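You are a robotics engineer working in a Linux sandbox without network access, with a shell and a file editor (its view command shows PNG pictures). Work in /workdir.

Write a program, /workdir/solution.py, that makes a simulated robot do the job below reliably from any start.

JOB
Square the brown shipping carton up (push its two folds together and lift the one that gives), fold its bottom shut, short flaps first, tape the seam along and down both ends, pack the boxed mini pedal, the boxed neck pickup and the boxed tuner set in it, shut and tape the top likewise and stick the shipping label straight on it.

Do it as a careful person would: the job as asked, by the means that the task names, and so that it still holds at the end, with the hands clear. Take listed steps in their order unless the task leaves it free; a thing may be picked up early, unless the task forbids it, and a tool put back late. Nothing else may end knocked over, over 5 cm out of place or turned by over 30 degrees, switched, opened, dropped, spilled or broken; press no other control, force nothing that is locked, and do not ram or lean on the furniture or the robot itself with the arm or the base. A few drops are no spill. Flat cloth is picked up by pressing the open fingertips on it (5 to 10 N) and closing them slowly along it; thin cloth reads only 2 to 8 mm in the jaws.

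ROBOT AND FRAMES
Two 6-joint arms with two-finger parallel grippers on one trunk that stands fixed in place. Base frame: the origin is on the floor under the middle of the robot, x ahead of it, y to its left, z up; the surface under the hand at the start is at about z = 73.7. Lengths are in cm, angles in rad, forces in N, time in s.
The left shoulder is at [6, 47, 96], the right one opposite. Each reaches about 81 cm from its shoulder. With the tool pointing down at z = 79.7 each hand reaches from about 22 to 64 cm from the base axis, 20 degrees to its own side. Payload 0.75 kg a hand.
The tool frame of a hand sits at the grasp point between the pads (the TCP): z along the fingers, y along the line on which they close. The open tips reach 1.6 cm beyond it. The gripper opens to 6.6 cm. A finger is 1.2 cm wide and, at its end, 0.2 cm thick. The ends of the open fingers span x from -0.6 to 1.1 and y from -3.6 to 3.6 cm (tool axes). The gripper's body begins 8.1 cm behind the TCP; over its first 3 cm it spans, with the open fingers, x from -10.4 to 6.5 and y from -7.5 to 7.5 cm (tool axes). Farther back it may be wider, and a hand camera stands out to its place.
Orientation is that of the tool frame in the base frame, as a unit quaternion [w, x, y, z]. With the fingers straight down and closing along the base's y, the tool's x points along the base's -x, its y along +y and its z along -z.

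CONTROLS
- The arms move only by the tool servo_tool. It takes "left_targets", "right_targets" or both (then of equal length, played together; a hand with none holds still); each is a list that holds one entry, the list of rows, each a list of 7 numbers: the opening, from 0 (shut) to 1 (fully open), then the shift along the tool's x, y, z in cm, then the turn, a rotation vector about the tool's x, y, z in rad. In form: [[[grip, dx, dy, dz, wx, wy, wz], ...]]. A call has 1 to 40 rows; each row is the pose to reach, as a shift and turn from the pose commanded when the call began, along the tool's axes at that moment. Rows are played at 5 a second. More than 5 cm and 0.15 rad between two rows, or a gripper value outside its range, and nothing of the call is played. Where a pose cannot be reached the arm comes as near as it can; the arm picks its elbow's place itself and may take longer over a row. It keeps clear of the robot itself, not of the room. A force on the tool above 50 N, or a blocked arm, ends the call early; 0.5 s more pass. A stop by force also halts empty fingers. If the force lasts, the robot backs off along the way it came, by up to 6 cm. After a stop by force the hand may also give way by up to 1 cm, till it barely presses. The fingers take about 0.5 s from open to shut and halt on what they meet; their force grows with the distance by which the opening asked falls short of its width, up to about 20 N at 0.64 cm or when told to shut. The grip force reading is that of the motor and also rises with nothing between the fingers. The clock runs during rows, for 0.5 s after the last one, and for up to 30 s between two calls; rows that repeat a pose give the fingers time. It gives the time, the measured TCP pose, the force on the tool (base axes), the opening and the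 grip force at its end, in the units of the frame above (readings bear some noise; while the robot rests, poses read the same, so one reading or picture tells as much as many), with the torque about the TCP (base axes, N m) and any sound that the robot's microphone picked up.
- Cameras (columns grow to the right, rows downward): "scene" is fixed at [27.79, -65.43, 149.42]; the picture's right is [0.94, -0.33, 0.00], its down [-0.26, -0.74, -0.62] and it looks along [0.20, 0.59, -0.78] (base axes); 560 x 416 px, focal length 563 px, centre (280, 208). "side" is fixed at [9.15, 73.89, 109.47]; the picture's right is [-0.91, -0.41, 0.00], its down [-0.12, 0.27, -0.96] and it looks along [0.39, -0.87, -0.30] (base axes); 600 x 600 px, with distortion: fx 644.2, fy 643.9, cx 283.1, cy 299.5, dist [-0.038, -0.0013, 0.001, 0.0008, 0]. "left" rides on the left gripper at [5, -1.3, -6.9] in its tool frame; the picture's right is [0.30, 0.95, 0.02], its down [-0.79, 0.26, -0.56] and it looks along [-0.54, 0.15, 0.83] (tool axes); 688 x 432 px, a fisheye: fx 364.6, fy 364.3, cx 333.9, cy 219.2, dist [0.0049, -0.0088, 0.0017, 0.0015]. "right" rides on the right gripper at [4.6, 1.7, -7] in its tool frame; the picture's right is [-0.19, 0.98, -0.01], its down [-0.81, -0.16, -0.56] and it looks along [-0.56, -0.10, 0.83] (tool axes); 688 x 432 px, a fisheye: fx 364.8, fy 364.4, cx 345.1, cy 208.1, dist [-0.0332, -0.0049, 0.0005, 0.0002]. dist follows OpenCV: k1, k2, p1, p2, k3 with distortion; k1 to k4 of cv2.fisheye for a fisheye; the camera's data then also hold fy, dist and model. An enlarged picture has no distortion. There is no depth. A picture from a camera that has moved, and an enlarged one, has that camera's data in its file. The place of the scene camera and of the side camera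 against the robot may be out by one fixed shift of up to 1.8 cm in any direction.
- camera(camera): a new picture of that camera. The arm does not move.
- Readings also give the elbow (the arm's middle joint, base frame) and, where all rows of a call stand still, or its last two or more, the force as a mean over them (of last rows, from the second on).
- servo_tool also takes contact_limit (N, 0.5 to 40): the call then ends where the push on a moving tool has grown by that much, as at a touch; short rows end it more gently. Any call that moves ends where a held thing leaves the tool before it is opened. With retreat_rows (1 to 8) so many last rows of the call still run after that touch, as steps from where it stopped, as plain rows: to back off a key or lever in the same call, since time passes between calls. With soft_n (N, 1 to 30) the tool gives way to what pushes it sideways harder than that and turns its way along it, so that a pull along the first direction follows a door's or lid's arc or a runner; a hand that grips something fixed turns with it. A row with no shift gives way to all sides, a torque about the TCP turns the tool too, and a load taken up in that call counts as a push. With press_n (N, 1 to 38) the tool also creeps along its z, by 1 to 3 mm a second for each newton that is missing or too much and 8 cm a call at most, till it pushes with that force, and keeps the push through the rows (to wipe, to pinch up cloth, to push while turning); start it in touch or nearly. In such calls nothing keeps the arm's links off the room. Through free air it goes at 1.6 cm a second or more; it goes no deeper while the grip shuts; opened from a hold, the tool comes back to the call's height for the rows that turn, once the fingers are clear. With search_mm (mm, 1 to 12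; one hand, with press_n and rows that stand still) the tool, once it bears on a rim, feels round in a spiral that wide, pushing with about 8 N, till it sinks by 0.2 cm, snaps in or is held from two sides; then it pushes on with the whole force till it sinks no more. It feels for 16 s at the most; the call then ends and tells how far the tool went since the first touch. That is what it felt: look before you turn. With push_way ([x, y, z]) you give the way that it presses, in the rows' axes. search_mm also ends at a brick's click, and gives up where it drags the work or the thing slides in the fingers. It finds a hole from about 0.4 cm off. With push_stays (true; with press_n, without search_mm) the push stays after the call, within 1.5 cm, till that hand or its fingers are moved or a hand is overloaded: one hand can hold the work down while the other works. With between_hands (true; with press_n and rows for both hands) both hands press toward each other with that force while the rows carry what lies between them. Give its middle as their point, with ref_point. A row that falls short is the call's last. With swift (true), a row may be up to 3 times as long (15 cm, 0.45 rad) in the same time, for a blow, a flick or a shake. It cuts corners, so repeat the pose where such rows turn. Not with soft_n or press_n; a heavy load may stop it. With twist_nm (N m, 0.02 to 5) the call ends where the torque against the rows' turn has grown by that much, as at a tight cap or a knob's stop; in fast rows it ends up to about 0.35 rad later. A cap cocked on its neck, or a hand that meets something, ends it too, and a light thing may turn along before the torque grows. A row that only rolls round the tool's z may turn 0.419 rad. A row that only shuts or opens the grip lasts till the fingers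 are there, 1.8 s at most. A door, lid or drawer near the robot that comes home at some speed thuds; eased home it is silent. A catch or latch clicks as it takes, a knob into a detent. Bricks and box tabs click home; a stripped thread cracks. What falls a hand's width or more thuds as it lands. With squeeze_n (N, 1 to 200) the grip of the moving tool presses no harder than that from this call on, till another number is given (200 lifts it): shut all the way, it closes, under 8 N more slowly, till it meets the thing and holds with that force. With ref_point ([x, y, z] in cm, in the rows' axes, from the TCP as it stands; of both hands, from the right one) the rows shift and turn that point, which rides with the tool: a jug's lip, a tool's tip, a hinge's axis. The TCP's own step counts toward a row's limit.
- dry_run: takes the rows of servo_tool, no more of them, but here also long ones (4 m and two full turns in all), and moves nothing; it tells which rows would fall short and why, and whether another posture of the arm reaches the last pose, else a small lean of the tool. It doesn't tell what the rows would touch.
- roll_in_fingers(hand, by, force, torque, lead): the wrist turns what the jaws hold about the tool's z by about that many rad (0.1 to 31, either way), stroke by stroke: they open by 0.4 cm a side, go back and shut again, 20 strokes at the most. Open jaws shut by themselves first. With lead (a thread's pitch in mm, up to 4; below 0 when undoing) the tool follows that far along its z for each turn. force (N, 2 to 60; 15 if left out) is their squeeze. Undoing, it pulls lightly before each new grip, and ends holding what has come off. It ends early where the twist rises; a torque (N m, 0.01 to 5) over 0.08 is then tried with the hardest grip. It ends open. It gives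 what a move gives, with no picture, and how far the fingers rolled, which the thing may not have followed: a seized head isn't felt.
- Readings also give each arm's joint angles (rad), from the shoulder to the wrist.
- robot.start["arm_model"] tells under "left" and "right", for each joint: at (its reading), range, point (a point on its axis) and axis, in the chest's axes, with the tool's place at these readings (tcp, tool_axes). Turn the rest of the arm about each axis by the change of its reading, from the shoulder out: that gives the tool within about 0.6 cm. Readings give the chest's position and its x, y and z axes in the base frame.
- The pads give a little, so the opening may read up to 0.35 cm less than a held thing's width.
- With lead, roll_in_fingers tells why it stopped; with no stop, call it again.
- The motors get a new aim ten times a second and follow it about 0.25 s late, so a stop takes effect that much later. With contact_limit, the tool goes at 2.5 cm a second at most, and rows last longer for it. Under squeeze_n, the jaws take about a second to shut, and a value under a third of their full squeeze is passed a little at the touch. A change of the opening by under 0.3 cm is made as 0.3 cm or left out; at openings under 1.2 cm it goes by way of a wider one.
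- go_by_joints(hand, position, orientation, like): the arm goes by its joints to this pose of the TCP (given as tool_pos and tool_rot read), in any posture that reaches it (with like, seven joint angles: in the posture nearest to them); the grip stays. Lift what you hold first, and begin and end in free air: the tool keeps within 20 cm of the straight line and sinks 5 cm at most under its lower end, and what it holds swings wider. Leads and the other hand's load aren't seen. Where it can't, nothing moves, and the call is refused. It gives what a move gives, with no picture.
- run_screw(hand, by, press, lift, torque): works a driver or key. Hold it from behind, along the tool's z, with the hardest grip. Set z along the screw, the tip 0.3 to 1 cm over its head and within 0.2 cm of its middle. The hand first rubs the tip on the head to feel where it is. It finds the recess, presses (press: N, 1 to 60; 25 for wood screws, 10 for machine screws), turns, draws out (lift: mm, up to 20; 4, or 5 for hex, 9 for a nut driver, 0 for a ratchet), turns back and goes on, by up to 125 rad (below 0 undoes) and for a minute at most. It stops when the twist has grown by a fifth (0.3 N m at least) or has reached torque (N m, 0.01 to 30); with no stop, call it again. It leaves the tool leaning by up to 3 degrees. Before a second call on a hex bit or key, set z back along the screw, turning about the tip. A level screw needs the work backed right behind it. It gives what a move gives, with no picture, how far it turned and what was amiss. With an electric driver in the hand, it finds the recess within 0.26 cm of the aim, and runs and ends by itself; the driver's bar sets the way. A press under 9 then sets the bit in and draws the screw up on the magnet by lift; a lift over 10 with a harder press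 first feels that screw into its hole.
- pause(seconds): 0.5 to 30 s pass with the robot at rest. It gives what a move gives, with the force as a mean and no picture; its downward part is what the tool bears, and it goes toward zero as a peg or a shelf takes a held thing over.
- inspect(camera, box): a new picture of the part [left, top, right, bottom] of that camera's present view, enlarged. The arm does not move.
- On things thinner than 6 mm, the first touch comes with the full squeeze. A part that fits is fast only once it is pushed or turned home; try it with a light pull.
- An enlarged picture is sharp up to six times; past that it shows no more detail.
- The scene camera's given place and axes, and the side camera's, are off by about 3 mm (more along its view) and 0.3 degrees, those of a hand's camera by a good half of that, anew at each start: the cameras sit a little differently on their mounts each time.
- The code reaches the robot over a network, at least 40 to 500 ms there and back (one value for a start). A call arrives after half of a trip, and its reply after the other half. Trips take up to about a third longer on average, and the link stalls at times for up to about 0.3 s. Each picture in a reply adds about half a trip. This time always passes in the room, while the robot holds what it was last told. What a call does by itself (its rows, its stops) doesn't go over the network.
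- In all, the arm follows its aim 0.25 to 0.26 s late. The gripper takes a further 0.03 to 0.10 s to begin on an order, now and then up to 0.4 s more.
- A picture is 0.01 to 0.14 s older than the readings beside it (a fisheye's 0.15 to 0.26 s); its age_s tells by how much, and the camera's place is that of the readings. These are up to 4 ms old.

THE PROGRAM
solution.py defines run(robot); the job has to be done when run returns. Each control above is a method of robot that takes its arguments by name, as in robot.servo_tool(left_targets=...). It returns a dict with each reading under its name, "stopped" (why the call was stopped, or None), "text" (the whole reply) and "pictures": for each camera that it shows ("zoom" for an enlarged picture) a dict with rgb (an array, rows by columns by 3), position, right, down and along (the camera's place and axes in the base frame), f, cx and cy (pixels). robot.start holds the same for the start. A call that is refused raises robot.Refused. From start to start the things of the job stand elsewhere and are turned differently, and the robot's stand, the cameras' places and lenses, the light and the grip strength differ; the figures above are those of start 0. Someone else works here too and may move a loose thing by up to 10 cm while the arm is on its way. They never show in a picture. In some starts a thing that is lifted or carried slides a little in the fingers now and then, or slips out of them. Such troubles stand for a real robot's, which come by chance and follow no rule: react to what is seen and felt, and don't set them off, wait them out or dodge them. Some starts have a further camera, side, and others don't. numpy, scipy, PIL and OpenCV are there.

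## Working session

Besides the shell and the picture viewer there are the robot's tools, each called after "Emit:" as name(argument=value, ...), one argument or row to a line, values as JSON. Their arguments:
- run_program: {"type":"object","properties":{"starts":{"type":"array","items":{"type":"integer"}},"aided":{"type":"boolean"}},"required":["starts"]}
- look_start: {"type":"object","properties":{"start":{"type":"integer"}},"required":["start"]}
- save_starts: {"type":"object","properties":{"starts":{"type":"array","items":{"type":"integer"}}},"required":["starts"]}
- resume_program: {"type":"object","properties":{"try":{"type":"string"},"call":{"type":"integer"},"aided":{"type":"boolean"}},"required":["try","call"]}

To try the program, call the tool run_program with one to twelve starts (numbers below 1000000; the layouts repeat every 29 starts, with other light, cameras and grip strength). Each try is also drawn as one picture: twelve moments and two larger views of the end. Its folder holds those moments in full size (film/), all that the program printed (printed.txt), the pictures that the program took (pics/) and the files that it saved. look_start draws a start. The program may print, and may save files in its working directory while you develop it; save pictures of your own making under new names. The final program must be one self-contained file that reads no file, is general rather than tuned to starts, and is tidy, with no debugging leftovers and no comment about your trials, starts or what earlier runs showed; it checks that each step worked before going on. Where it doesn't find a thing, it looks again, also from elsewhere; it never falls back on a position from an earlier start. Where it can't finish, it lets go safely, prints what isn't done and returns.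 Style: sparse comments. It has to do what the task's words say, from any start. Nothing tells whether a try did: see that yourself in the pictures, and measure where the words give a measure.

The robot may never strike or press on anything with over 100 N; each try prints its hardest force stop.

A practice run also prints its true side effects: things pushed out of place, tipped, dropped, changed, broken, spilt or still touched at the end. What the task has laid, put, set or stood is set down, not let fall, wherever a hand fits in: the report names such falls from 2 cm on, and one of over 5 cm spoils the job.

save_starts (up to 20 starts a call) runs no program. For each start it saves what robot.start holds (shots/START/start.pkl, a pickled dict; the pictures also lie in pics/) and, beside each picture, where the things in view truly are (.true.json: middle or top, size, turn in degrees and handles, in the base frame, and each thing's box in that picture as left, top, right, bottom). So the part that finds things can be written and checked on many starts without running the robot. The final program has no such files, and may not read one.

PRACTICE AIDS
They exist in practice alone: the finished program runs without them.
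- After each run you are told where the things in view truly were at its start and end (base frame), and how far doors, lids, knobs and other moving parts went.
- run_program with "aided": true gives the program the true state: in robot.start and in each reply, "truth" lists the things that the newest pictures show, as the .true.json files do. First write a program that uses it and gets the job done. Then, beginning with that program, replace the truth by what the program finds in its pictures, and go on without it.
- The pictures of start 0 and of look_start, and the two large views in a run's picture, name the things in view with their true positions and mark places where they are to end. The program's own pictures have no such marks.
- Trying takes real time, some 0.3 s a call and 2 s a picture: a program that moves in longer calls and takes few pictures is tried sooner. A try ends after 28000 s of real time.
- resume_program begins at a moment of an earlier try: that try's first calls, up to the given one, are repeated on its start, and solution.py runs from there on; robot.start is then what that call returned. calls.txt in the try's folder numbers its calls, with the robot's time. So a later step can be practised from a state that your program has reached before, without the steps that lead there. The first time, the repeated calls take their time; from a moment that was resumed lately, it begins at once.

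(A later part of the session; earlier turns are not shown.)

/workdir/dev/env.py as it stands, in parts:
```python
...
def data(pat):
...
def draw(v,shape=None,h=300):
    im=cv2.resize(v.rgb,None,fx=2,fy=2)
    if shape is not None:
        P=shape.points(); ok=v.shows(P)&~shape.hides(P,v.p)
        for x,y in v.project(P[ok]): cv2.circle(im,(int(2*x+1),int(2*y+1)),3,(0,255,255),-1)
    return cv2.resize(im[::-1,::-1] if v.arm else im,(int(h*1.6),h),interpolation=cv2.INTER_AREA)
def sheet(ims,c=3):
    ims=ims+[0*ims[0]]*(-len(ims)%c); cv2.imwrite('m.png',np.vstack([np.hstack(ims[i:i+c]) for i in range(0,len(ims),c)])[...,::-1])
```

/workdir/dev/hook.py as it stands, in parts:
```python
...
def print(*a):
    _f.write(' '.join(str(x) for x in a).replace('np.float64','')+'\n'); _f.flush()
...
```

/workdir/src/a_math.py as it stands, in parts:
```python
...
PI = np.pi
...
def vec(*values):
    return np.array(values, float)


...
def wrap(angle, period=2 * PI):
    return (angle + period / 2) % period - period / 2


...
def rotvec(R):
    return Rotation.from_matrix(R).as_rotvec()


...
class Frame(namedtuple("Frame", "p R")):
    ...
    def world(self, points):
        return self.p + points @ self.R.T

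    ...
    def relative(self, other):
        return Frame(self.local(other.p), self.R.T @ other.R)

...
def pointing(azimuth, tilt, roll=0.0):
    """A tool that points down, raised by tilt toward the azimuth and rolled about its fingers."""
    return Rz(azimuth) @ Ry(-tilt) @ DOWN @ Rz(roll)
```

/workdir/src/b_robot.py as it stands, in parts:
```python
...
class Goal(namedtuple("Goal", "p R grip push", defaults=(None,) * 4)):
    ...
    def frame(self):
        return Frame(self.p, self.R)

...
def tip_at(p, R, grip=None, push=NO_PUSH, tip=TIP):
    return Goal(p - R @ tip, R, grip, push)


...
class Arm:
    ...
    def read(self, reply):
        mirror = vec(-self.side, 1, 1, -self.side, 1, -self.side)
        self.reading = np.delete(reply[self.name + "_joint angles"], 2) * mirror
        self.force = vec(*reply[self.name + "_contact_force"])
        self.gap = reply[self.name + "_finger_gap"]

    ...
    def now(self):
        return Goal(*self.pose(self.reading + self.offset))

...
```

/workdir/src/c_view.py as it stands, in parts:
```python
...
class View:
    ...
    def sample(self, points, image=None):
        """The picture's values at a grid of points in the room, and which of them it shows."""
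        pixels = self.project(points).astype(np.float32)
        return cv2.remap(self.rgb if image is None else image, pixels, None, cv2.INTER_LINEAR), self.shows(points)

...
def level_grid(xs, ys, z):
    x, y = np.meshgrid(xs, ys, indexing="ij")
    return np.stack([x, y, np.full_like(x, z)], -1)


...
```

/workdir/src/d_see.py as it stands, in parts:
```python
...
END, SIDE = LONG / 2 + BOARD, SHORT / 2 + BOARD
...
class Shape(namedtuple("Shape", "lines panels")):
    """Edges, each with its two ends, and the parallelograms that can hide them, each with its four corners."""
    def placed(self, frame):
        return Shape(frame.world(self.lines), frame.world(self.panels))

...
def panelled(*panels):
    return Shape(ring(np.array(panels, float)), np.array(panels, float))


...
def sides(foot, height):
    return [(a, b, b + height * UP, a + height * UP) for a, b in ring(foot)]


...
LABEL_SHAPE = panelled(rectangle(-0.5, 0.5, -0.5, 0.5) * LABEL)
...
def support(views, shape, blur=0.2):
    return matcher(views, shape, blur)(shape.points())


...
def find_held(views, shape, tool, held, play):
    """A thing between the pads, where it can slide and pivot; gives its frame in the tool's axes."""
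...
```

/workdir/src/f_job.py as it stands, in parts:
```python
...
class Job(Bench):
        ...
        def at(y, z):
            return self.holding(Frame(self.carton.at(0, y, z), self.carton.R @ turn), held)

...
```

```bash
cd /workdir && cat src/d_see.py; cat dev/env.py; cat dev/sub.py
```

```text
# ---------------------------------------------------------------- shapes and how they are found

LONG, SHORT, WALL, FLAP, BOARD = 24.0, 17.0, 10.1, 8.55, 0.36
END, SIDE = LONG / 2 + BOARD, SHORT / 2 + BOARD
BOXES = {"mini pedal": vec(10.8, 5.5, 4.2), "neck pickup": vec(10.0, 5.2, 3.6), "tuner set": vec(11.2, 5.0, 3.8)}
BOX_TINTS = {"mini pedal": "orange", "neck pickup": "blue", "tuner set": "green"}
LABEL, FEEDER = vec(11.4, 7.6, 0), vec(10.6, 12, 7.5)
ROLL, ROLLER, ROLLER_RADIUS, HANDLE = vec(3.6, 0.86), vec(14.0, -5.22, 0), 1.25, vec(-5.3, -1.87, -1.0)


class Shape(namedtuple("Shape", "lines panels")):
    """Edges, each with its two ends, and the parallelograms that can hide them, each with its four corners."""

    def placed(self, frame):
        return Shape(frame.world(self.lines), frame.world(self.panels))

    def points(self, slide=0.0):
        shares = (np.arange(10) + 0.5 + slide)[:, None, None] / 10
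        return (self.lines[:, 0] + shares * (self.lines[:, 1] - self.lines[:, 0])).reshape(-1, 3)

    def hides(self, points, eye):
        corner, a, b = self.panels[:, 0], self.panels[:, 1] - self.panels[:, 0], self.panels[:, 3] - self.panels[:, 0]
        axes = np.linalg.inv(np.stack([a, b, np.cross(a, b)], 1))
        start, end = (eye - corner)[:, None] @ axes, (points + 0.4 * unit(eye - points) - corner[:, None]) @ axes
        share = start[..., 2:] / (start[..., 2:] - end[..., 2:] + 1e-12)
        crossing = np.concatenate([(start + share * (end - start))[..., :2], share], -1)
        return ((crossing > 0) & (crossing < 1)).all(-1).any(0)


def ring(corners):
    return np.stack([corners, np.roll(corners, -1, -2)], -2).reshape(-1, 2, 3)


def panelled(*panels):
    return Shape(ring(np.array(panels, float)), np.array(panels, float))


def rectangle(x0, x1, y0, y1, z=0.0):
    return np.array([(x1, y0, z), (x1, y1, z), (x0, y1, z), (x0, y0, z)], float)


def circle(x, y, z, radius, sides=14):
    return np.array([vec(x, y, z) + Rz(a) @ X * radius * (1 + 3.3 / sides**2) for a in np.arange(sides) * 2 * PI / sides])


def sides(foot, height):
    return [(a, b, b + height * UP, a + height * UP) for a, b in ring(foot)]


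def block(foot, height):
    return panelled(foot, foot + height * UP, *sides(foot, height))


def joined(*shapes):
    return Shape(*map(np.concatenate, zip(*shapes)))


def box_shape(size):
    return block(rectangle(-0.5, 0.5, -0.5, 0.5, -0.5) * size, size[2])


def carton_shape(rim, skew, flaps):
    """Walls up to the rim, and flaps folded in by so many degrees: the far, the left, the near and the right one."""
    foot = rectangle(0.08 - END, END - 0.08, 0.08 - SIDE, SIDE - 0.08)
    foot = foot * (1, np.cos(skew), 0) + np.outer(foot[:, 1], X) * np.sin(skew)
    walls, leaves = [], []
    for (a, b), hinge, angle in zip(ring(foot), (rim - BOARD, rim) * 2, rad(flaps)):
        c, d, along = b + hinge * UP, a + hinge * UP, unit(b - a)
        flap = FLAP * (np.cos(angle) * UP + np.sin(angle) * vec(-along[1], along[0], 0))
        walls.append((a, b, c, d))
        leaves.append((d + 0.3 * along, c - 0.3 * along, c - 0.3 * along + flap, d + 0.3 * along + flap))
    return panelled(*walls, *leaves)


def gun_shape():
    plate = np.c_[[(-4, -3.4), (-4, 2.35), (6.6, 2.35), (14.2, -4.5), (13.6, -5.35)], [-2.95] * 5]
    strip = sides(vec((8.3, 3.45, -2.4), (12.85, -5.5, -2.4)), 4.8)[0]
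    rims = [circle(*ROLL, z, radius) for z in (-2.4, 2.4) for radius in (5.42, 3.7)]
    lines = [ring(corners) for corners in rims + [plate, circle(*ROLLER[:2], 2.55, ROLLER_RADIUS, 6)]]
    panels = ([(a, b, c, a + c - b) for a, b, c in (plate[:3], plate[2:])] + [rectangle(-2, 9, -4, 0, -2.95)]
              + sides(circle(*ROLL, -2.4, 5.1), 4.8) + [circle(*ROLL, z, 5, 12)[k::3] for k in range(3) for z in (-2.4, 2.4)])
    return joined(Shape(np.concatenate(lines), np.array(panels)), panelled(strip),
                  block(rectangle(-15.25, -2.4, -2.8, -0.95, -1.8), 3.15))


class Posture(namedtuple("Posture", "rim shift turn")):
    """How the erected carton rests on the bench."""

    def shape(self, frame, skew, flaps):
        return carton_shape(self.rim, skew, flaps).placed(frame.then(Frame(vec(*self.shift), rot(self.turn))))


LYING = Posture(FLAP + WALL, (-FLAP - WALL / 2, 0, SIDE), (2 * PI / 27**0.5,) * 3)
INVERTED = Posture(FLAP + WALL, (0, 0, 0), (0, 0, 0))
ON_END = Posture(WALL + 0.24, (0, 0, END), (0, PI / 2, 0))
UPRIGHT = Posture(WALL + 0.24, (0, 0, 0), (0, 0, 0))
OPEN, HALF_SHUT, FOLDED, SHUT = (0, 0, 0, 0), (90, 0, 90, 0), (90, 49, 90, 49), (90, 90, 90, 90)

GUN_SHAPE = gun_shape()
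FLAT_SHAPE = panelled(*[[(13.6, -5.1, 1.3), (13.6, y, z), (-13.6, y, z), (-13.6, -5.1, 1.3)]
                        for y, z in ((-29.15, 1.15), (12.15, 0.55))])
EDGE_SHAPE = Shape(vec(*[[(0, y, 0), (0, y + 20, 0)] for y in range(-50, 50, 20)]), np.zeros((0, 4, 3)))
TAPE_SHAPE = Shape(ring(rectangle(-END, END, -2.4, 2.4))[1::2], np.zeros((0, 4, 3)))
LABEL_SHAPE = panelled(rectangle(-0.5, 0.5, -0.5, 0.5) * LABEL)
FEEDER_SHAPE = joined(LABEL_SHAPE, block(rectangle(-2.1, 8.5, -6, 6, -0.1), -FEEDER[2]))


def matcher(views, shape, blur):
    """A function that tells how well the shape's points, moved a little, lie on edges in the pictures."""
    points, ahead, terms = shape.points(), shape.points(0.1), []
    stride = np.clip(0.25 * blur // norm(ahead - points), 1, 10)
    used = np.flatnonzero(np.arange(len(points)) // len(shape.lines) % stride == stride // 2)
    for view in views:
        seen = used[view.shows(points[used]) & ~shape.hides(points[used], view.p)]
        if len(seen):
            along = 10 * stride[seen, None] * (view.project(ahead[seen]) - view.project(points[seen]))
            octave = int(np.clip(np.log2(blur * view.focal[0] / norm(points[seen] - view.p).mean()), 0, 4))
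            terms.append((view, seen, octave, np.arctan2(along[:, 1], along[:, 0]) % PI * 12 / PI, norm(along)))
    total = 100 * (60 + sum(term[-1].sum() for term in terms))

    def score(moved):
        gathered = np.zeros(moved.shape[:-2])
        for view, seen, octave, direction, length in terms:
            pixels = view.project(moved[..., seen, :]) / 2**octave
            where = np.broadcast_arrays(pixels[..., 1], pixels[..., 0], direction)
            gathered = gathered + map_coordinates(view.edges(octave), where, float, order=1) @ length
        return gathered / total

    return score


def support(views, shape, blur=0.2):
    return matcher(views, shape, blur)(shape.points())


def refine(views, model, start, spread, blurs=(0.8, 0.4, 0.2, 0.1)):
    """Moves the model's values, each of which may be out by about its spread, till its edges fit best."""
    x, spread = np.zeros(len(start)), vec(*spread)
    for blur in blurs:
        score = matcher(views, model(start + x * spread), blur)
        x = blur * minimize(lambda u: 0.003 * blur**2 * u @ u - score(model(start + blur * u * spread).points()),
                            x / blur, method="L-BFGS-B", bounds=[(u - 2.5, u + 2.5) for u in x / blur],
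                            options={"eps": 0.03, "maxiter": 12, "maxls": 5, "ftol": 1e-4}).x
    return start + x * spread


def locate(views, model, starts, spread, reach):
    """Slides the model by its first two values from each start; gives the best fit and its support."""
    def square(steps):
        return level_grid(steps, steps, 0.0).reshape(-1, 3)[:, :2]

    half = reach / np.ceil(reach / 6.5)
    shifts, slides, found = square(np.arange(-half, half + 0.4, 0.8)), np.eye(len(spread))[:2], []
    for start in [s + tile @ slides for tile in square(np.arange(half - reach, reach, 2 * half)) for s in starts]:
        shape = model(start)
        ways = np.array([model(start + slide).lines[0, 0] - shape.lines[0, 0] for slide in slides])
        scores = matcher(views, shape, 0.9)(shape.points() + (shifts @ ways)[:, None])
        found.append((scores.max(), start + shifts[scores.argmax()] @ slides))
    found.sort(key=lambda entry: -entry[0])
    fits = [refine(views, model, values, spread) for _, values in found[:3]]
    return max(((values, support(views, model(values))) for values in fits), key=lambda fit: fit[1])


def patches(views, z):
    """Where, at a height, most of the one-colour pictures show that colour."""
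    grid = level_grid(np.arange(16, 82, 0.5), np.arange(-70, 62, 0.5), z)
    samples = [view.sample(grid, view.rgb[..., 0]) for view in views]
    votes = sum((image > 150) & shown for image, shown in samples) / (1.0 + sum(shown for _, shown in samples))
    votes = cv2.GaussianBlur(votes, (0, 0), 4) - cv2.GaussianBlur(votes, (0, 0), 12)
    places = []
    while len(places) < 4 and votes.max() > 0.08:
        places.append(grid[np.unravel_index(votes.argmax(), votes.shape)])
        votes[norm(grid - places[-1]) < 8] = 0
    return places


Sighting = namedtuple("Sighting", "support frame details", defaults=(0.0, None, None))


def best(sightings):
    return max(sightings, key=lambda sighting: sighting.support, default=Sighting())


def level(values):
    return Frame(values[:3], Rz(values[3]))


def find(views, shape, near, reach, turn, slack=0.3, hints=()):
    """A rigid, level shape within a reach and a turn of a frame; slack is how far its height may be out."""
    def model(values):
        return shape.placed(level(values))

    step = 1.1 / norm(shape.lines[..., :2]).mean()
    starts = [np.r_[near.p, near.yaw + angle] for angle in np.arange(-turn, turn + step, step)]
    values, hinted = locate([*views, *hints], model, starts, (1, 1, slack, step), reach)
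    values = refine(views, model, values, (1, 1, slack, step), (0.2, 0.1))
    shown = max(view.shows(model(values).points()).mean() for view in views)
    return Sighting(min(support(views, model(values)), 1.3 * hinted) * min(1, shown / 0.6), level(values))


def find_tinted(views, shape, tint, z, reach, turn, slack):
    hints = [view.only(tint) for view in views]
    return best(find(views, shape, Frame(p, np.eye(3)), reach, turn, slack, hints) for p in patches(hints, z))


def find_box(views, name, table, slack=0.3):
    """A box on its broad or on its narrow side; the details are its size as it lies."""
    found = [find_tinted(views, box_shape(size), BOX_TINTS[name], table + size[2] / 2, 3.2, PI / 2, slack)
             ._replace(details=size) for size in (BOXES[name], BOXES[name][[0, 2, 1]])]
    return found[int(found[1].support > 1.3 * found[0].support)]


def find_gun(views, table, slack=0.3):
    return find_tinted(views, GUN_SHAPE, "red", table + 3, 6.4, PI, slack)


def find_held(views, shape, tool, held, play):
    """A thing between the pads, where it can slide and pivot; gives its frame in the tool's axes."""
    def shifted(values):
        return Frame(values[[0, 2, 1]], rot(values[3:])).then(held)

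    values, fit = locate(views, lambda values: shape.placed(tool.then(shifted(values))),
                         [vec(0, 0, 0, 0, pitch, 0) for pitch in np.arange(-0.42, 0.43, 0.07)],
                         (1, 1, 8 * play, play, 0.1, play), 2.4)
    return Sighting(fit, shifted(values))


def find_carton(views, posture, flaps, near, reach):
    """The erected carton in one posture; the details are that, its skew and the angles of its flaps."""
    def model(values, lines=slice(None)):
        shape = posture.shape(level(np.insert(values, 2, near.p[2])), values[3], np.r_[values[4:], flaps][:4])
        return shape._replace(lines=shape.lines[lines])

    spread = (1, 1, 0.08, 0.08)
    starts = [vec(*near.p[:2], near.yaw + angle, 0) for angle in np.arange(-1.5, 1.6, 0.1)]
    values = locate(views, model, starts, spread, reach)[0]
    values = np.r_[refine(views, lambda v: model(v, slice(16)), values, spread, (0.4, 0.2)), flaps]
    if min(flaps) < 90:
        for k in (1, 3, 0, 2):
            tried = [np.r_[values[:4 + k], angle, values[5 + k:]] for angle in np.arange(-40, 120, 2.5)]
            values = max(tried, key=lambda v: support(views, model(v, slice(17 + 4 * k, 20 + 4 * k)), 0.3)
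                         - abs(v[4 + k] - flaps[k]) / 1000)
        values = refine(views, model, values, spread + (7,) * 4, (0.2, 0.1))
    return Sighting(support(views, model(values)), level(np.insert(values, 2, near.p[2])), (posture, values[3], values[4:]))


def clutter(views, table):
    """Points on the left where the pictures do not show bare bench."""
    grid = level_grid(np.arange(16, 66, 0.125), np.arange(6, 60, 0.125), table + 0.2)
    samples = [view.sample(grid, np.log(view.balanced() + 0.03)) for view in views]
    usual = np.median(np.concatenate([image[shown & (grid[..., 0] > 32)] for image, shown in samples]), 0)
    votes = 0
    for image, shown in samples:
        change = cv2.blur(image, (3, 3)) - usual
        light = change.mean(2)
        thin = cv2.morphologyEx(light, cv2.MORPH_BLACKHAT, np.ones((11, 11)))
        odd = (change.std(2) > 0.13) | (light < -0.7) | (thin > 0.25)
        votes = votes + shown * (cv2.dilate(np.uint8(odd), np.ones((5, 5))) - 0.55)
    return grid[::4, ::4][votes[::4, ::4] >= 0]


import glob,sys,os,json
RES=None; ROB=object()
for _n in sorted(glob.glob('src/*.py')): exec(compile(open(_n).read(),_n,'exec'))
exec(open('dev/hook.py').read().replace("_f=open('out.txt','w')\ndef print","def _print").replace('Arm.between=between',''))
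def data(pat):
    for f in sorted(f for p in pat.split() for f in glob.glob('runs/'+p+'.pkl')):
        d=loads(pickle.load(open(f,'rb'))); T.clear(); T.update(d['T'])
        for v in d['views']:
            if not hasattr(v,'gap'): v.gap=6.6
            v.maps={}
        if not hasattr(d['views'][0].arm,'white'):
            k=f.split('/')[1]; k=k if glob.glob('runs/'+k+'/*survey.pkl') else sorted(glob.glob('runs/*_'+k[4:]+'/*survey.pkl'))[-1].split('/')[1]
            if k not in WH: sv=loads(pickle.load(open(glob.glob('runs/'+k+'/*survey.pkl')[0],'rb')))['views']; WH[k]={c:white_point([v for v in sv if v.arm and v.arm.name==c]) for c in('left','right')}
            for v in d['views']:
                if v.arm: v.arm.white=WH[k][v.arm.name]
        yield f[5:-4].replace('_start','s').replace('/d_',' '),d
SURVEYS='040_start0/*survey 056*/*survey 075*/*survey'
WH={}
def draw(v,shape=None,h=300):
    im=cv2.resize(v.rgb,None,fx=2,fy=2)
    if shape is not None:
        P=shape.points(); ok=v.shows(P)&~shape.hides(P,v.p)
        for x,y in v.project(P[ok]): cv2.circle(im,(int(2*x+1),int(2*y+1)),3,(0,255,255),-1)
    return cv2.resize(im[::-1,::-1] if v.arm else im,(int(h*1.6),h),interpolation=cv2.INTER_AREA)
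def sheet(ims,c=3):
    ims=ims+[0*ims[0]]*(-len(ims)%c); cv2.imwrite('m.png',np.vstack([np.hstack(ims[i:i+c]) for i in range(0,len(ims),c)])[...,::-1])
import re,sys
def replace(path,name,new):
    s=open(path).read()
    m=re.search(r'^( *)(@\w+\n *)?(def|class) '+name+r'\b.*\n',s,re.M); ind=len(m.group(1))
    e=re.compile(r'^ {0,%d}\S'%ind,re.M).search(s,m.end()); end=e.start() if e else len(s)
    s=s[:m.start()]+(new.strip('\n')+('\n\n' if ind else '\n\n\n') if new else '')+s[end:]
    open(path,'w').write(s)
def swap(path,a,b,n=1):
    s=open(path).read(); assert s.count(a)>=1 and (n==0 or s.count(a)==n),(s.count(a),a); open(path,'w').write(s.replace(a,b))
J='src/f_job.py'; B='src/b_robot.py'; C='src/c_view.py'; D='src/d_see.py'; H='dev/hook.py'; A='src/a_math.py'
N='src/e_bench.py'
```

```bash
cd /workdir && cat src/c_view.py | sed -n 1,120p; cat > /tmp/a.py <<'E'
exec(open('dev/env.py').read())
for n,d in data('085*/*heldlabel'):
    sheet([draw(v,None,380) for v in d['views']],2)
E
python3 /tmp/a.py; ls runs/085_start9
```

```text
# ---------------------------------------------------------------- pictures and calibration

class View:
    """One picture with the place and the lens of its camera."""

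    TINTS = {"orange": (23, 12, 0.55), "red": (0, 16, 0.5), "blue": (218, 25, 0.2), "green": (120, 34, 0.14)}

    def __init__(self, picture, arm):
        self.rgb, self.arm, self.maps = picture["rgb"], arm, {}
        u, _, vt = np.linalg.svd(np.array([picture["right"], picture["down"], picture["along"]], float).T)
        self.told = np.array(picture["position"], float), u @ vt
        self.focal = vec(picture["f"], picture.get("fy", picture["f"]))
        self.centre = vec(picture["cx"], picture["cy"]) - 0.5
        self.fisheye = np.array(picture["dist"], float) if picture.get("model") == "fisheye" else None
        if arm:
            self.reading, self.gap = arm.reading.copy(), arm.gap

    def place(self, scene_error):
        p, R = self.told
        error = scene_error
        if self.arm:
            told_p, told_R = self.arm.links(self.reading)[2:]
            true_p, true_R = self.arm.pose(self.reading + self.arm.offset)
            p, R, error = true_p + true_R @ told_R.T @ (p - told_p), true_R @ told_R.T @ R, self.arm.mount
        self.p, self.R = p + R @ error[:3], R @ rot(error[3:])

    def stretch(self, angle):
        k, a2 = self.fisheye, angle * angle
        return 1 + a2 * (k[0] + a2 * (k[1] + a2 * (k[2] + a2 * k[3])))

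    def project(self, points):
        d = (points - self.p) @ self.R
        if self.fisheye is None:
            scale = 1 / np.maximum(d[..., 2], 1e-3)
        else:
            r = np.hypot(d[..., 0], d[..., 1]) + 1e-9
            angle = np.minimum(np.arctan2(r, d[..., 2]), 1.5)
            scale = angle * self.stretch(angle) / r
        return d[..., :2] * scale[..., None] * self.focal + self.centre

    def rays(self, pixels):
        xy = (pixels - self.centre) / self.focal
        r = norm(xy) + 1e-9
        angle = np.arctan(r)
        if self.fisheye is not None:
            for _ in range(10):
                angle = r / self.stretch(angle)
        return np.concatenate([xy * (np.sin(angle) / r)[..., None], np.cos(angle)[..., None]], -1) @ self.R.T

    def shows(self, points):
        """Which points lie in the picture and are not behind the camera's own fingers."""
        pixels, (height, width) = self.project(points), self.rgb.shape[:2]
        inside = (pixels > 3).all(-1) & (pixels < [width - 4, height - 4]).all(-1)
        if not self.arm:
            return inside
        tool = Frame(*self.arm.pose(self.reading + self.arm.offset))
        eye, way, face = tool.local(self.p), (points - self.p) @ tool.R, vec(1, 0, -0.37)
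        share = (-1.2 - eye @ face) / np.minimum(way @ face, -1e-6)
        y, z = eye[1] + share * way[..., 1], eye[2] + share * way[..., 2]
        return inside & (norm(pixels - self.centre) < 340) & ((share > 1) | (z > 1.9) | (abs(y) < self.gap / 2 - 0.7))

    def sample(self, points, image=None):
        """The picture's values at a grid of points in the room, and which of them it shows."""
        pixels = self.project(points).astype(np.float32)
        return cv2.remap(self.rgb if image is None else image, pixels, None, cv2.INTER_LINEAR), self.shows(points)

    def balanced(self):
        return cv2.GaussianBlur(np.float32(self.rgb / self.arm.white), (0, 0), 0.7)

    def only(self, tint):
        """A copy that shows just the filled outlines of what has that colour."""
        hue, saturation, value = cv2.split(cv2.cvtColor(self.balanced(), cv2.COLOR_RGB2HSV))
        middle, spread, least = self.TINTS[tint]
        mask = (abs(wrap(hue - middle, 360)) < spread) & (saturation > least) & (value > 0.09)
        mask = cv2.morphologyEx(np.uint8(mask), cv2.MORPH_OPEN, np.ones((3, 3)))
        view = copy(self)
        view.rgb, view.maps = np.full_like(self.rgb, 100), {}
        for blob in cv2.findContours(cv2.morphologyEx(mask, cv2.MORPH_CLOSE, np.ones((9, 9))),
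                                     cv2.RETR_EXTERNAL, cv2.CHAIN_APPROX_SIMPLE)[0]:
            cv2.fillConvexPoly(view.rgb, cv2.convexHull(blob), (200, 200, 200))
        return view

    def edges(self, octave):
        """For twelve directions, how much more edge there is than round about, in an octave of the pyramid."""
        if not self.maps:
            image = cv2.GaussianBlur(np.log(self.rgb + np.float32(14)), (0, 0), 0.8)
            image = 2.5 * image - 1.5 * image.mean(2, keepdims=True)
            gx, gy = cv2.Sobel(image, -1, 1, 0) / 8, cv2.Sobel(image, -1, 0, 1) / 8
            cos, sin = (gx * gx - gy * gy).mean(2), 2 * (gx * gy).mean(2)
            size, across = np.hypot(cos, sin)**0.5, np.arctan2(sin, cos) / 2
            rows, columns = np.indices(size.shape, np.float32)
            beside = [cv2.remap(size, columns + s * np.cos(across), rows + s * np.sin(across), cv2.INTER_LINEAR)
                      for s in (1, -1)]
            crest = np.nonzero(size >= np.maximum(*beside))
            layers = np.zeros(size.shape + (13,), np.float32)
            off = wrap(across[crest][:, None] + PI / 2 - np.linspace(0, PI, 13), PI)
            layers[crest] = (size**2 / (size**2 + 0.03**2))[crest][:, None] * np.exp(-(off / 0.28)**2)
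            for k in range(5):
                ridge = cv2.GaussianBlur(layers, (0, 0), 1.1) - cv2.blur(layers, (13, 13))
                self.maps[k] = np.int8(np.clip(360 * 2**k * ridge, -20, 100))
                layers = cv2.pyrDown(layers)
        return self.maps[octave]


def white_point(views):
    pixels = np.concatenate([view.rgb[::3, ::3].reshape(-1, 3) for view in views])
    return pixels[pixels.min(1) >= np.percentile(pixels.min(1), 99.7)].mean(0)


def level_grid(xs, ys, z):
    x, y = np.meshgrid(xs, ys, indexing="ij")
    return np.stack([x, y, np.full_like(x, z)], -1)


def matched_rays(views, z):
    """Pairs of rays from different pictures to the same feature of the bench."""
    grid = level_grid(np.arange(18, 85, 0.1), np.arange(-70, 70, 0.1), z)
    sift, found = cv2.SIFT_create(1800, contrastThreshold=0.015), []
    for view in views:
        grey, shown = view.sample(grid, cv2.cvtColor(view.rgb, cv2.COLOR_RGB2GRAY))
calls.txt
cl.pkl
d_468_shut.pkl
d_479_heldlabel.pkl
d_494_shut.pkl
film
film.png
out.txt
pics
printed.txt
solution.py
```

View /workdir/m.png

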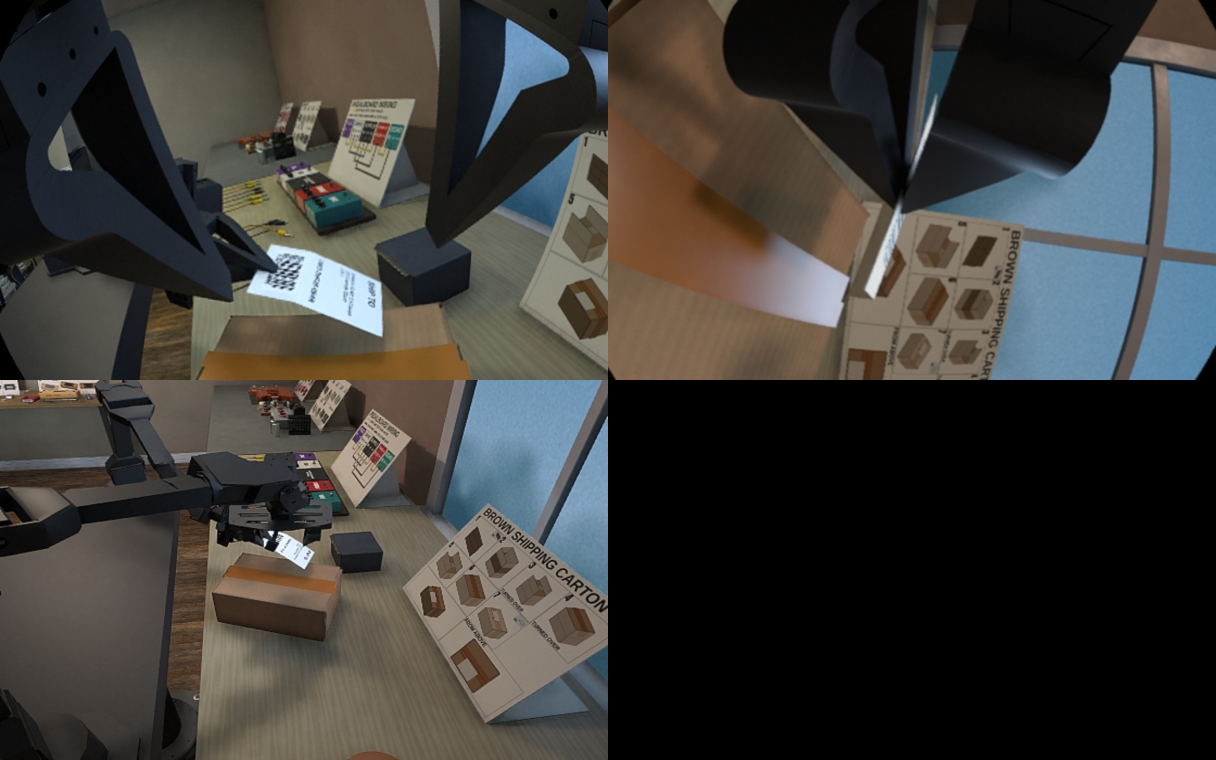

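```bash
cd /workdir && cat src/a_math.py | sed -n 20,89p; cat > /tmp/a.py <<'E'
exec(open('dev/env.py').read())
for n,d in data('085*/*heldlabel'):
    L,R=d['arms']; tool=L.now.frame; c=d['carton']
    az=wrap(np.arctan2(tool.R[1,2],tool.R[0,2])-c.yaw); print(az)
    Rl=pointing(az,PI/2,-PI/2)
    held=tip_at(vec(-4.2,0,0),Rl,tip=vec(0.25,0,1.6)).frame.relative(Frame(np.zeros(3),np.eye(3)))
    ims=[]
    for k in (0,0.01,0.015,0.02):
        xs=np.array([-5.7,-1.9,1.9,5.7]); z=-k*np.maximum(xs+4.5,0)**2
        sh=panelled(*[[(xs[i],-3.8,z[i]),(xs[i+1],-3.8,z[i+1]),(xs[i+1],3.8,z[i+1]),(xs[i],3.8,z[i])] for i in range(3)])
        sh=sh._replace(lines=sh.lines[[0,2,3,4,6,8,9,10]]) if k else LABEL_SHAPE
        for play in (.03,.08):
            s=find_held(d['views'][:1],sh,tool,held,play); r=held.relative(s.frame)
            print(k,play,round(s.support,2),r.p,rotvec(r.R))
E
python3 /tmp/a.py
```

```text
    return np.linalg.norm(v, axis=-1)


def unit(v):
    return v / (norm(v)[..., None] + 1e-12)


def wrap(angle, period=2 * PI):
    return (angle + period / 2) % period - period / 2


def rot(w):
    return Rotation.from_rotvec(w).as_matrix()


def rotvec(R):
    return Rotation.from_matrix(R).as_rotvec()


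def Rx(a):
    c, s = np.cos(a), np.sin(a)
    return np.array([[1, 0, 0], [0, c, -s], [0, s, c]])


def Ry(a):
    c, s = np.cos(a), np.sin(a)
    return np.array([[c, 0, s], [0, 1, 0], [-s, 0, c]])


def Rz(a):
    c, s = np.cos(a), np.sin(a)
    return np.array([[c, -s, 0], [s, c, 0], [0, 0, 1]])


X, Y, UP = np.eye(3)
DOWN = np.diag([-1.0, 1.0, -1.0])
TIP = vec(0, 0, 1.6)
NO_PUSH = np.zeros(3)


class Failed(Exception):
    """A step could not be done."""


class Frame(namedtuple("Frame", "p R")):
    def at(self, *local):
        return self.p + self.R @ vec(*local)

    def world(self, points):
        return self.p + points @ self.R.T

    def local(self, points):
        return (points - self.p) @ self.R

    def then(self, other):
        return Frame(self.world(other.p), self.R @ other.R)

    def relative(self, other):
        return Frame(self.local(other.p), self.R.T @ other.R)

    @property
    def yaw(self):
        return np.arctan2(self.R[1, 0], self.R[0, 0])


def pointing(azimuth, tilt, roll=0.0):
    """A tool that points down, raised by tilt toward the azimuth and rolled about its fingers."""
    return Rz(azimuth) @ Ry(-tilt) @ DOWN @ Rz(roll)

Traceback (most recent call last):
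  File "/tmp/a.py", line 3, in <module>
    L,R=d['arms']; tool=L.now.frame; c=d['carton']
                                       ~^^^^^^^^^^
KeyError: 'carton'
```

```bash
cd /workdir && sed -i "s/d\['carton'\]/d['prior']['carton']/" /tmp/a.py && python3 /tmp/a.py
```

```text
-0.1067008370209428
0 0.03 0.25 [ 2.03 -0.22 -0.59] [-0.03  0.03 -0.31]
0 0.08 0.27 [ 2.09  0.25 -1.01] [-0.01  0.06 -0.27]
0.01 0.03 0.36 [-0.05  0.83 -0.71] [ 0.01  0.08 -0.08]
0.01 0.08 0.41 [ 0.02  0.55 -0.49] [ 0.01  0.13 -0.03]
0.015 0.03 0.45 [-0.04  0.65 -0.47] [ 0.01  0.06 -0.03]
0.015 0.08 0.45 [ 0.    0.58 -0.39] [ 0.01  0.08 -0.02]
0.02 0.03 0.48 [-0.07  0.52 -0.21] [ 0.01  0.03 -0.01]
0.02 0.08 0.48 [-0.03  0.5  -0.18] [ 0.02  0.04 -0.  ]
```

```bash
cd /workdir && ls runs/087_start9 runs/086_start9; cat dev/e.py; cat > /tmp/a.py <<'E'
exec(open('dev/env.py').read())
ims=[]
for n,d in data('087*/*ends'):
    c=d['prior']['carton']; rim=d['prior']['posture'].rim; print(n,len(d['views']))
    for v in d['views']:
        s=-v.arm.side
        leg=panelled(*sides(vec((0,-2.4,0),(0,2.4,0)),-3.5)[:1]); leg=Shape(leg.lines[1::2],leg.panels[:0])
        fr=Frame(c.at(s*END,0,rim-.3),c.R)
        print([round(support([v],leg.placed(Frame(fr.at(0,y,0),fr.R))),2) for y in np.arange(-1.2,1.3,.2)])
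        g=level_grid(np.arange(-.5,-9,-.1),np.arange(-8,8,.1),0)[...,[2,1,0]]
        im,sh=v.sample(fr.world(g)); ims.append(cv2.resize(im*sh[...,None],(480,300))); ims.append(draw(v,leg.placed(fr)))
sheet(ims,2)
E
python3 /tmp/a.py
```

```text
runs/086_start9:
calls.txt
film
film.png
out.txt
pics
printed.txt
solution.py
z.png

runs/087_start9:
calls.txt
d_209_ends.pkl
film
film.png
out.txt
pics
printed.txt
solution.py
z.png
def run(robot):
    j=begin(robot); c=j.carton; far,near=c.at(END,0,j.rim-4),c.at(-END,0,j.rim-4)
    V=j.glance({j.right:gaze(far,1.95,.9,26),j.left:gaze(near,-.9,.6,26)}); record(j,'ends',V); I=[]
    for v,s in zip(V,(1,-1)):
        g=level_grid(np.arange(1,-9,-1/44.8)+j.rim,np.arange(-5,5,1/44.8),s*END)[...,::-1]; im=v.sample(c.world(g))[0][:448].copy()
        for k in range(10): cv2.line(im,(0,int(k*44.8)),(30,int(k*44.8)),(0,255,255),1)
        I.append(im)
    j.glance({j.right:gaze(vec(76,-25,j.table+14),.2,1.2,36)})
    v=j.look(j.right); q=v.project(vec(78,-25,j.table+12)); z=j.look(j.right,[int(q[0]-190),max(0,int(q[1]-130)),int(q[0]+190),int(q[1]+130)]).rgb[::-1,::-1]
    cv2.imwrite('z.png',np.hstack(I+[cv2.resize(z,(700,448),interpolation=cv2.INTER_AREA)])[...,::-1])
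087s9 209_ends 2
[np.float64(-0.1), np.float64(-0.11), np.float64(-0.09), np.float64(-0.01), np.float64(0.21), np.float64(0.37), np.float64(0.27), np.float64(0.07), np.float64(-0.04), np.float64(-0.09), np.float64(-0.09), np.float64(-0.07), np.float64(-0.05)]
[np.float64(-0.01), np.float64(-0.04), np.float64(-0.07), np.float64(-0.07), np.float64(-0.02), np.float64(0.14), np.float64(0.27), np.float64(0.15), np.float64(-0.02), np.float64(-0.07), np.float64(-0.07), np.float64(-0.05), np.float64(-0.02)]
```

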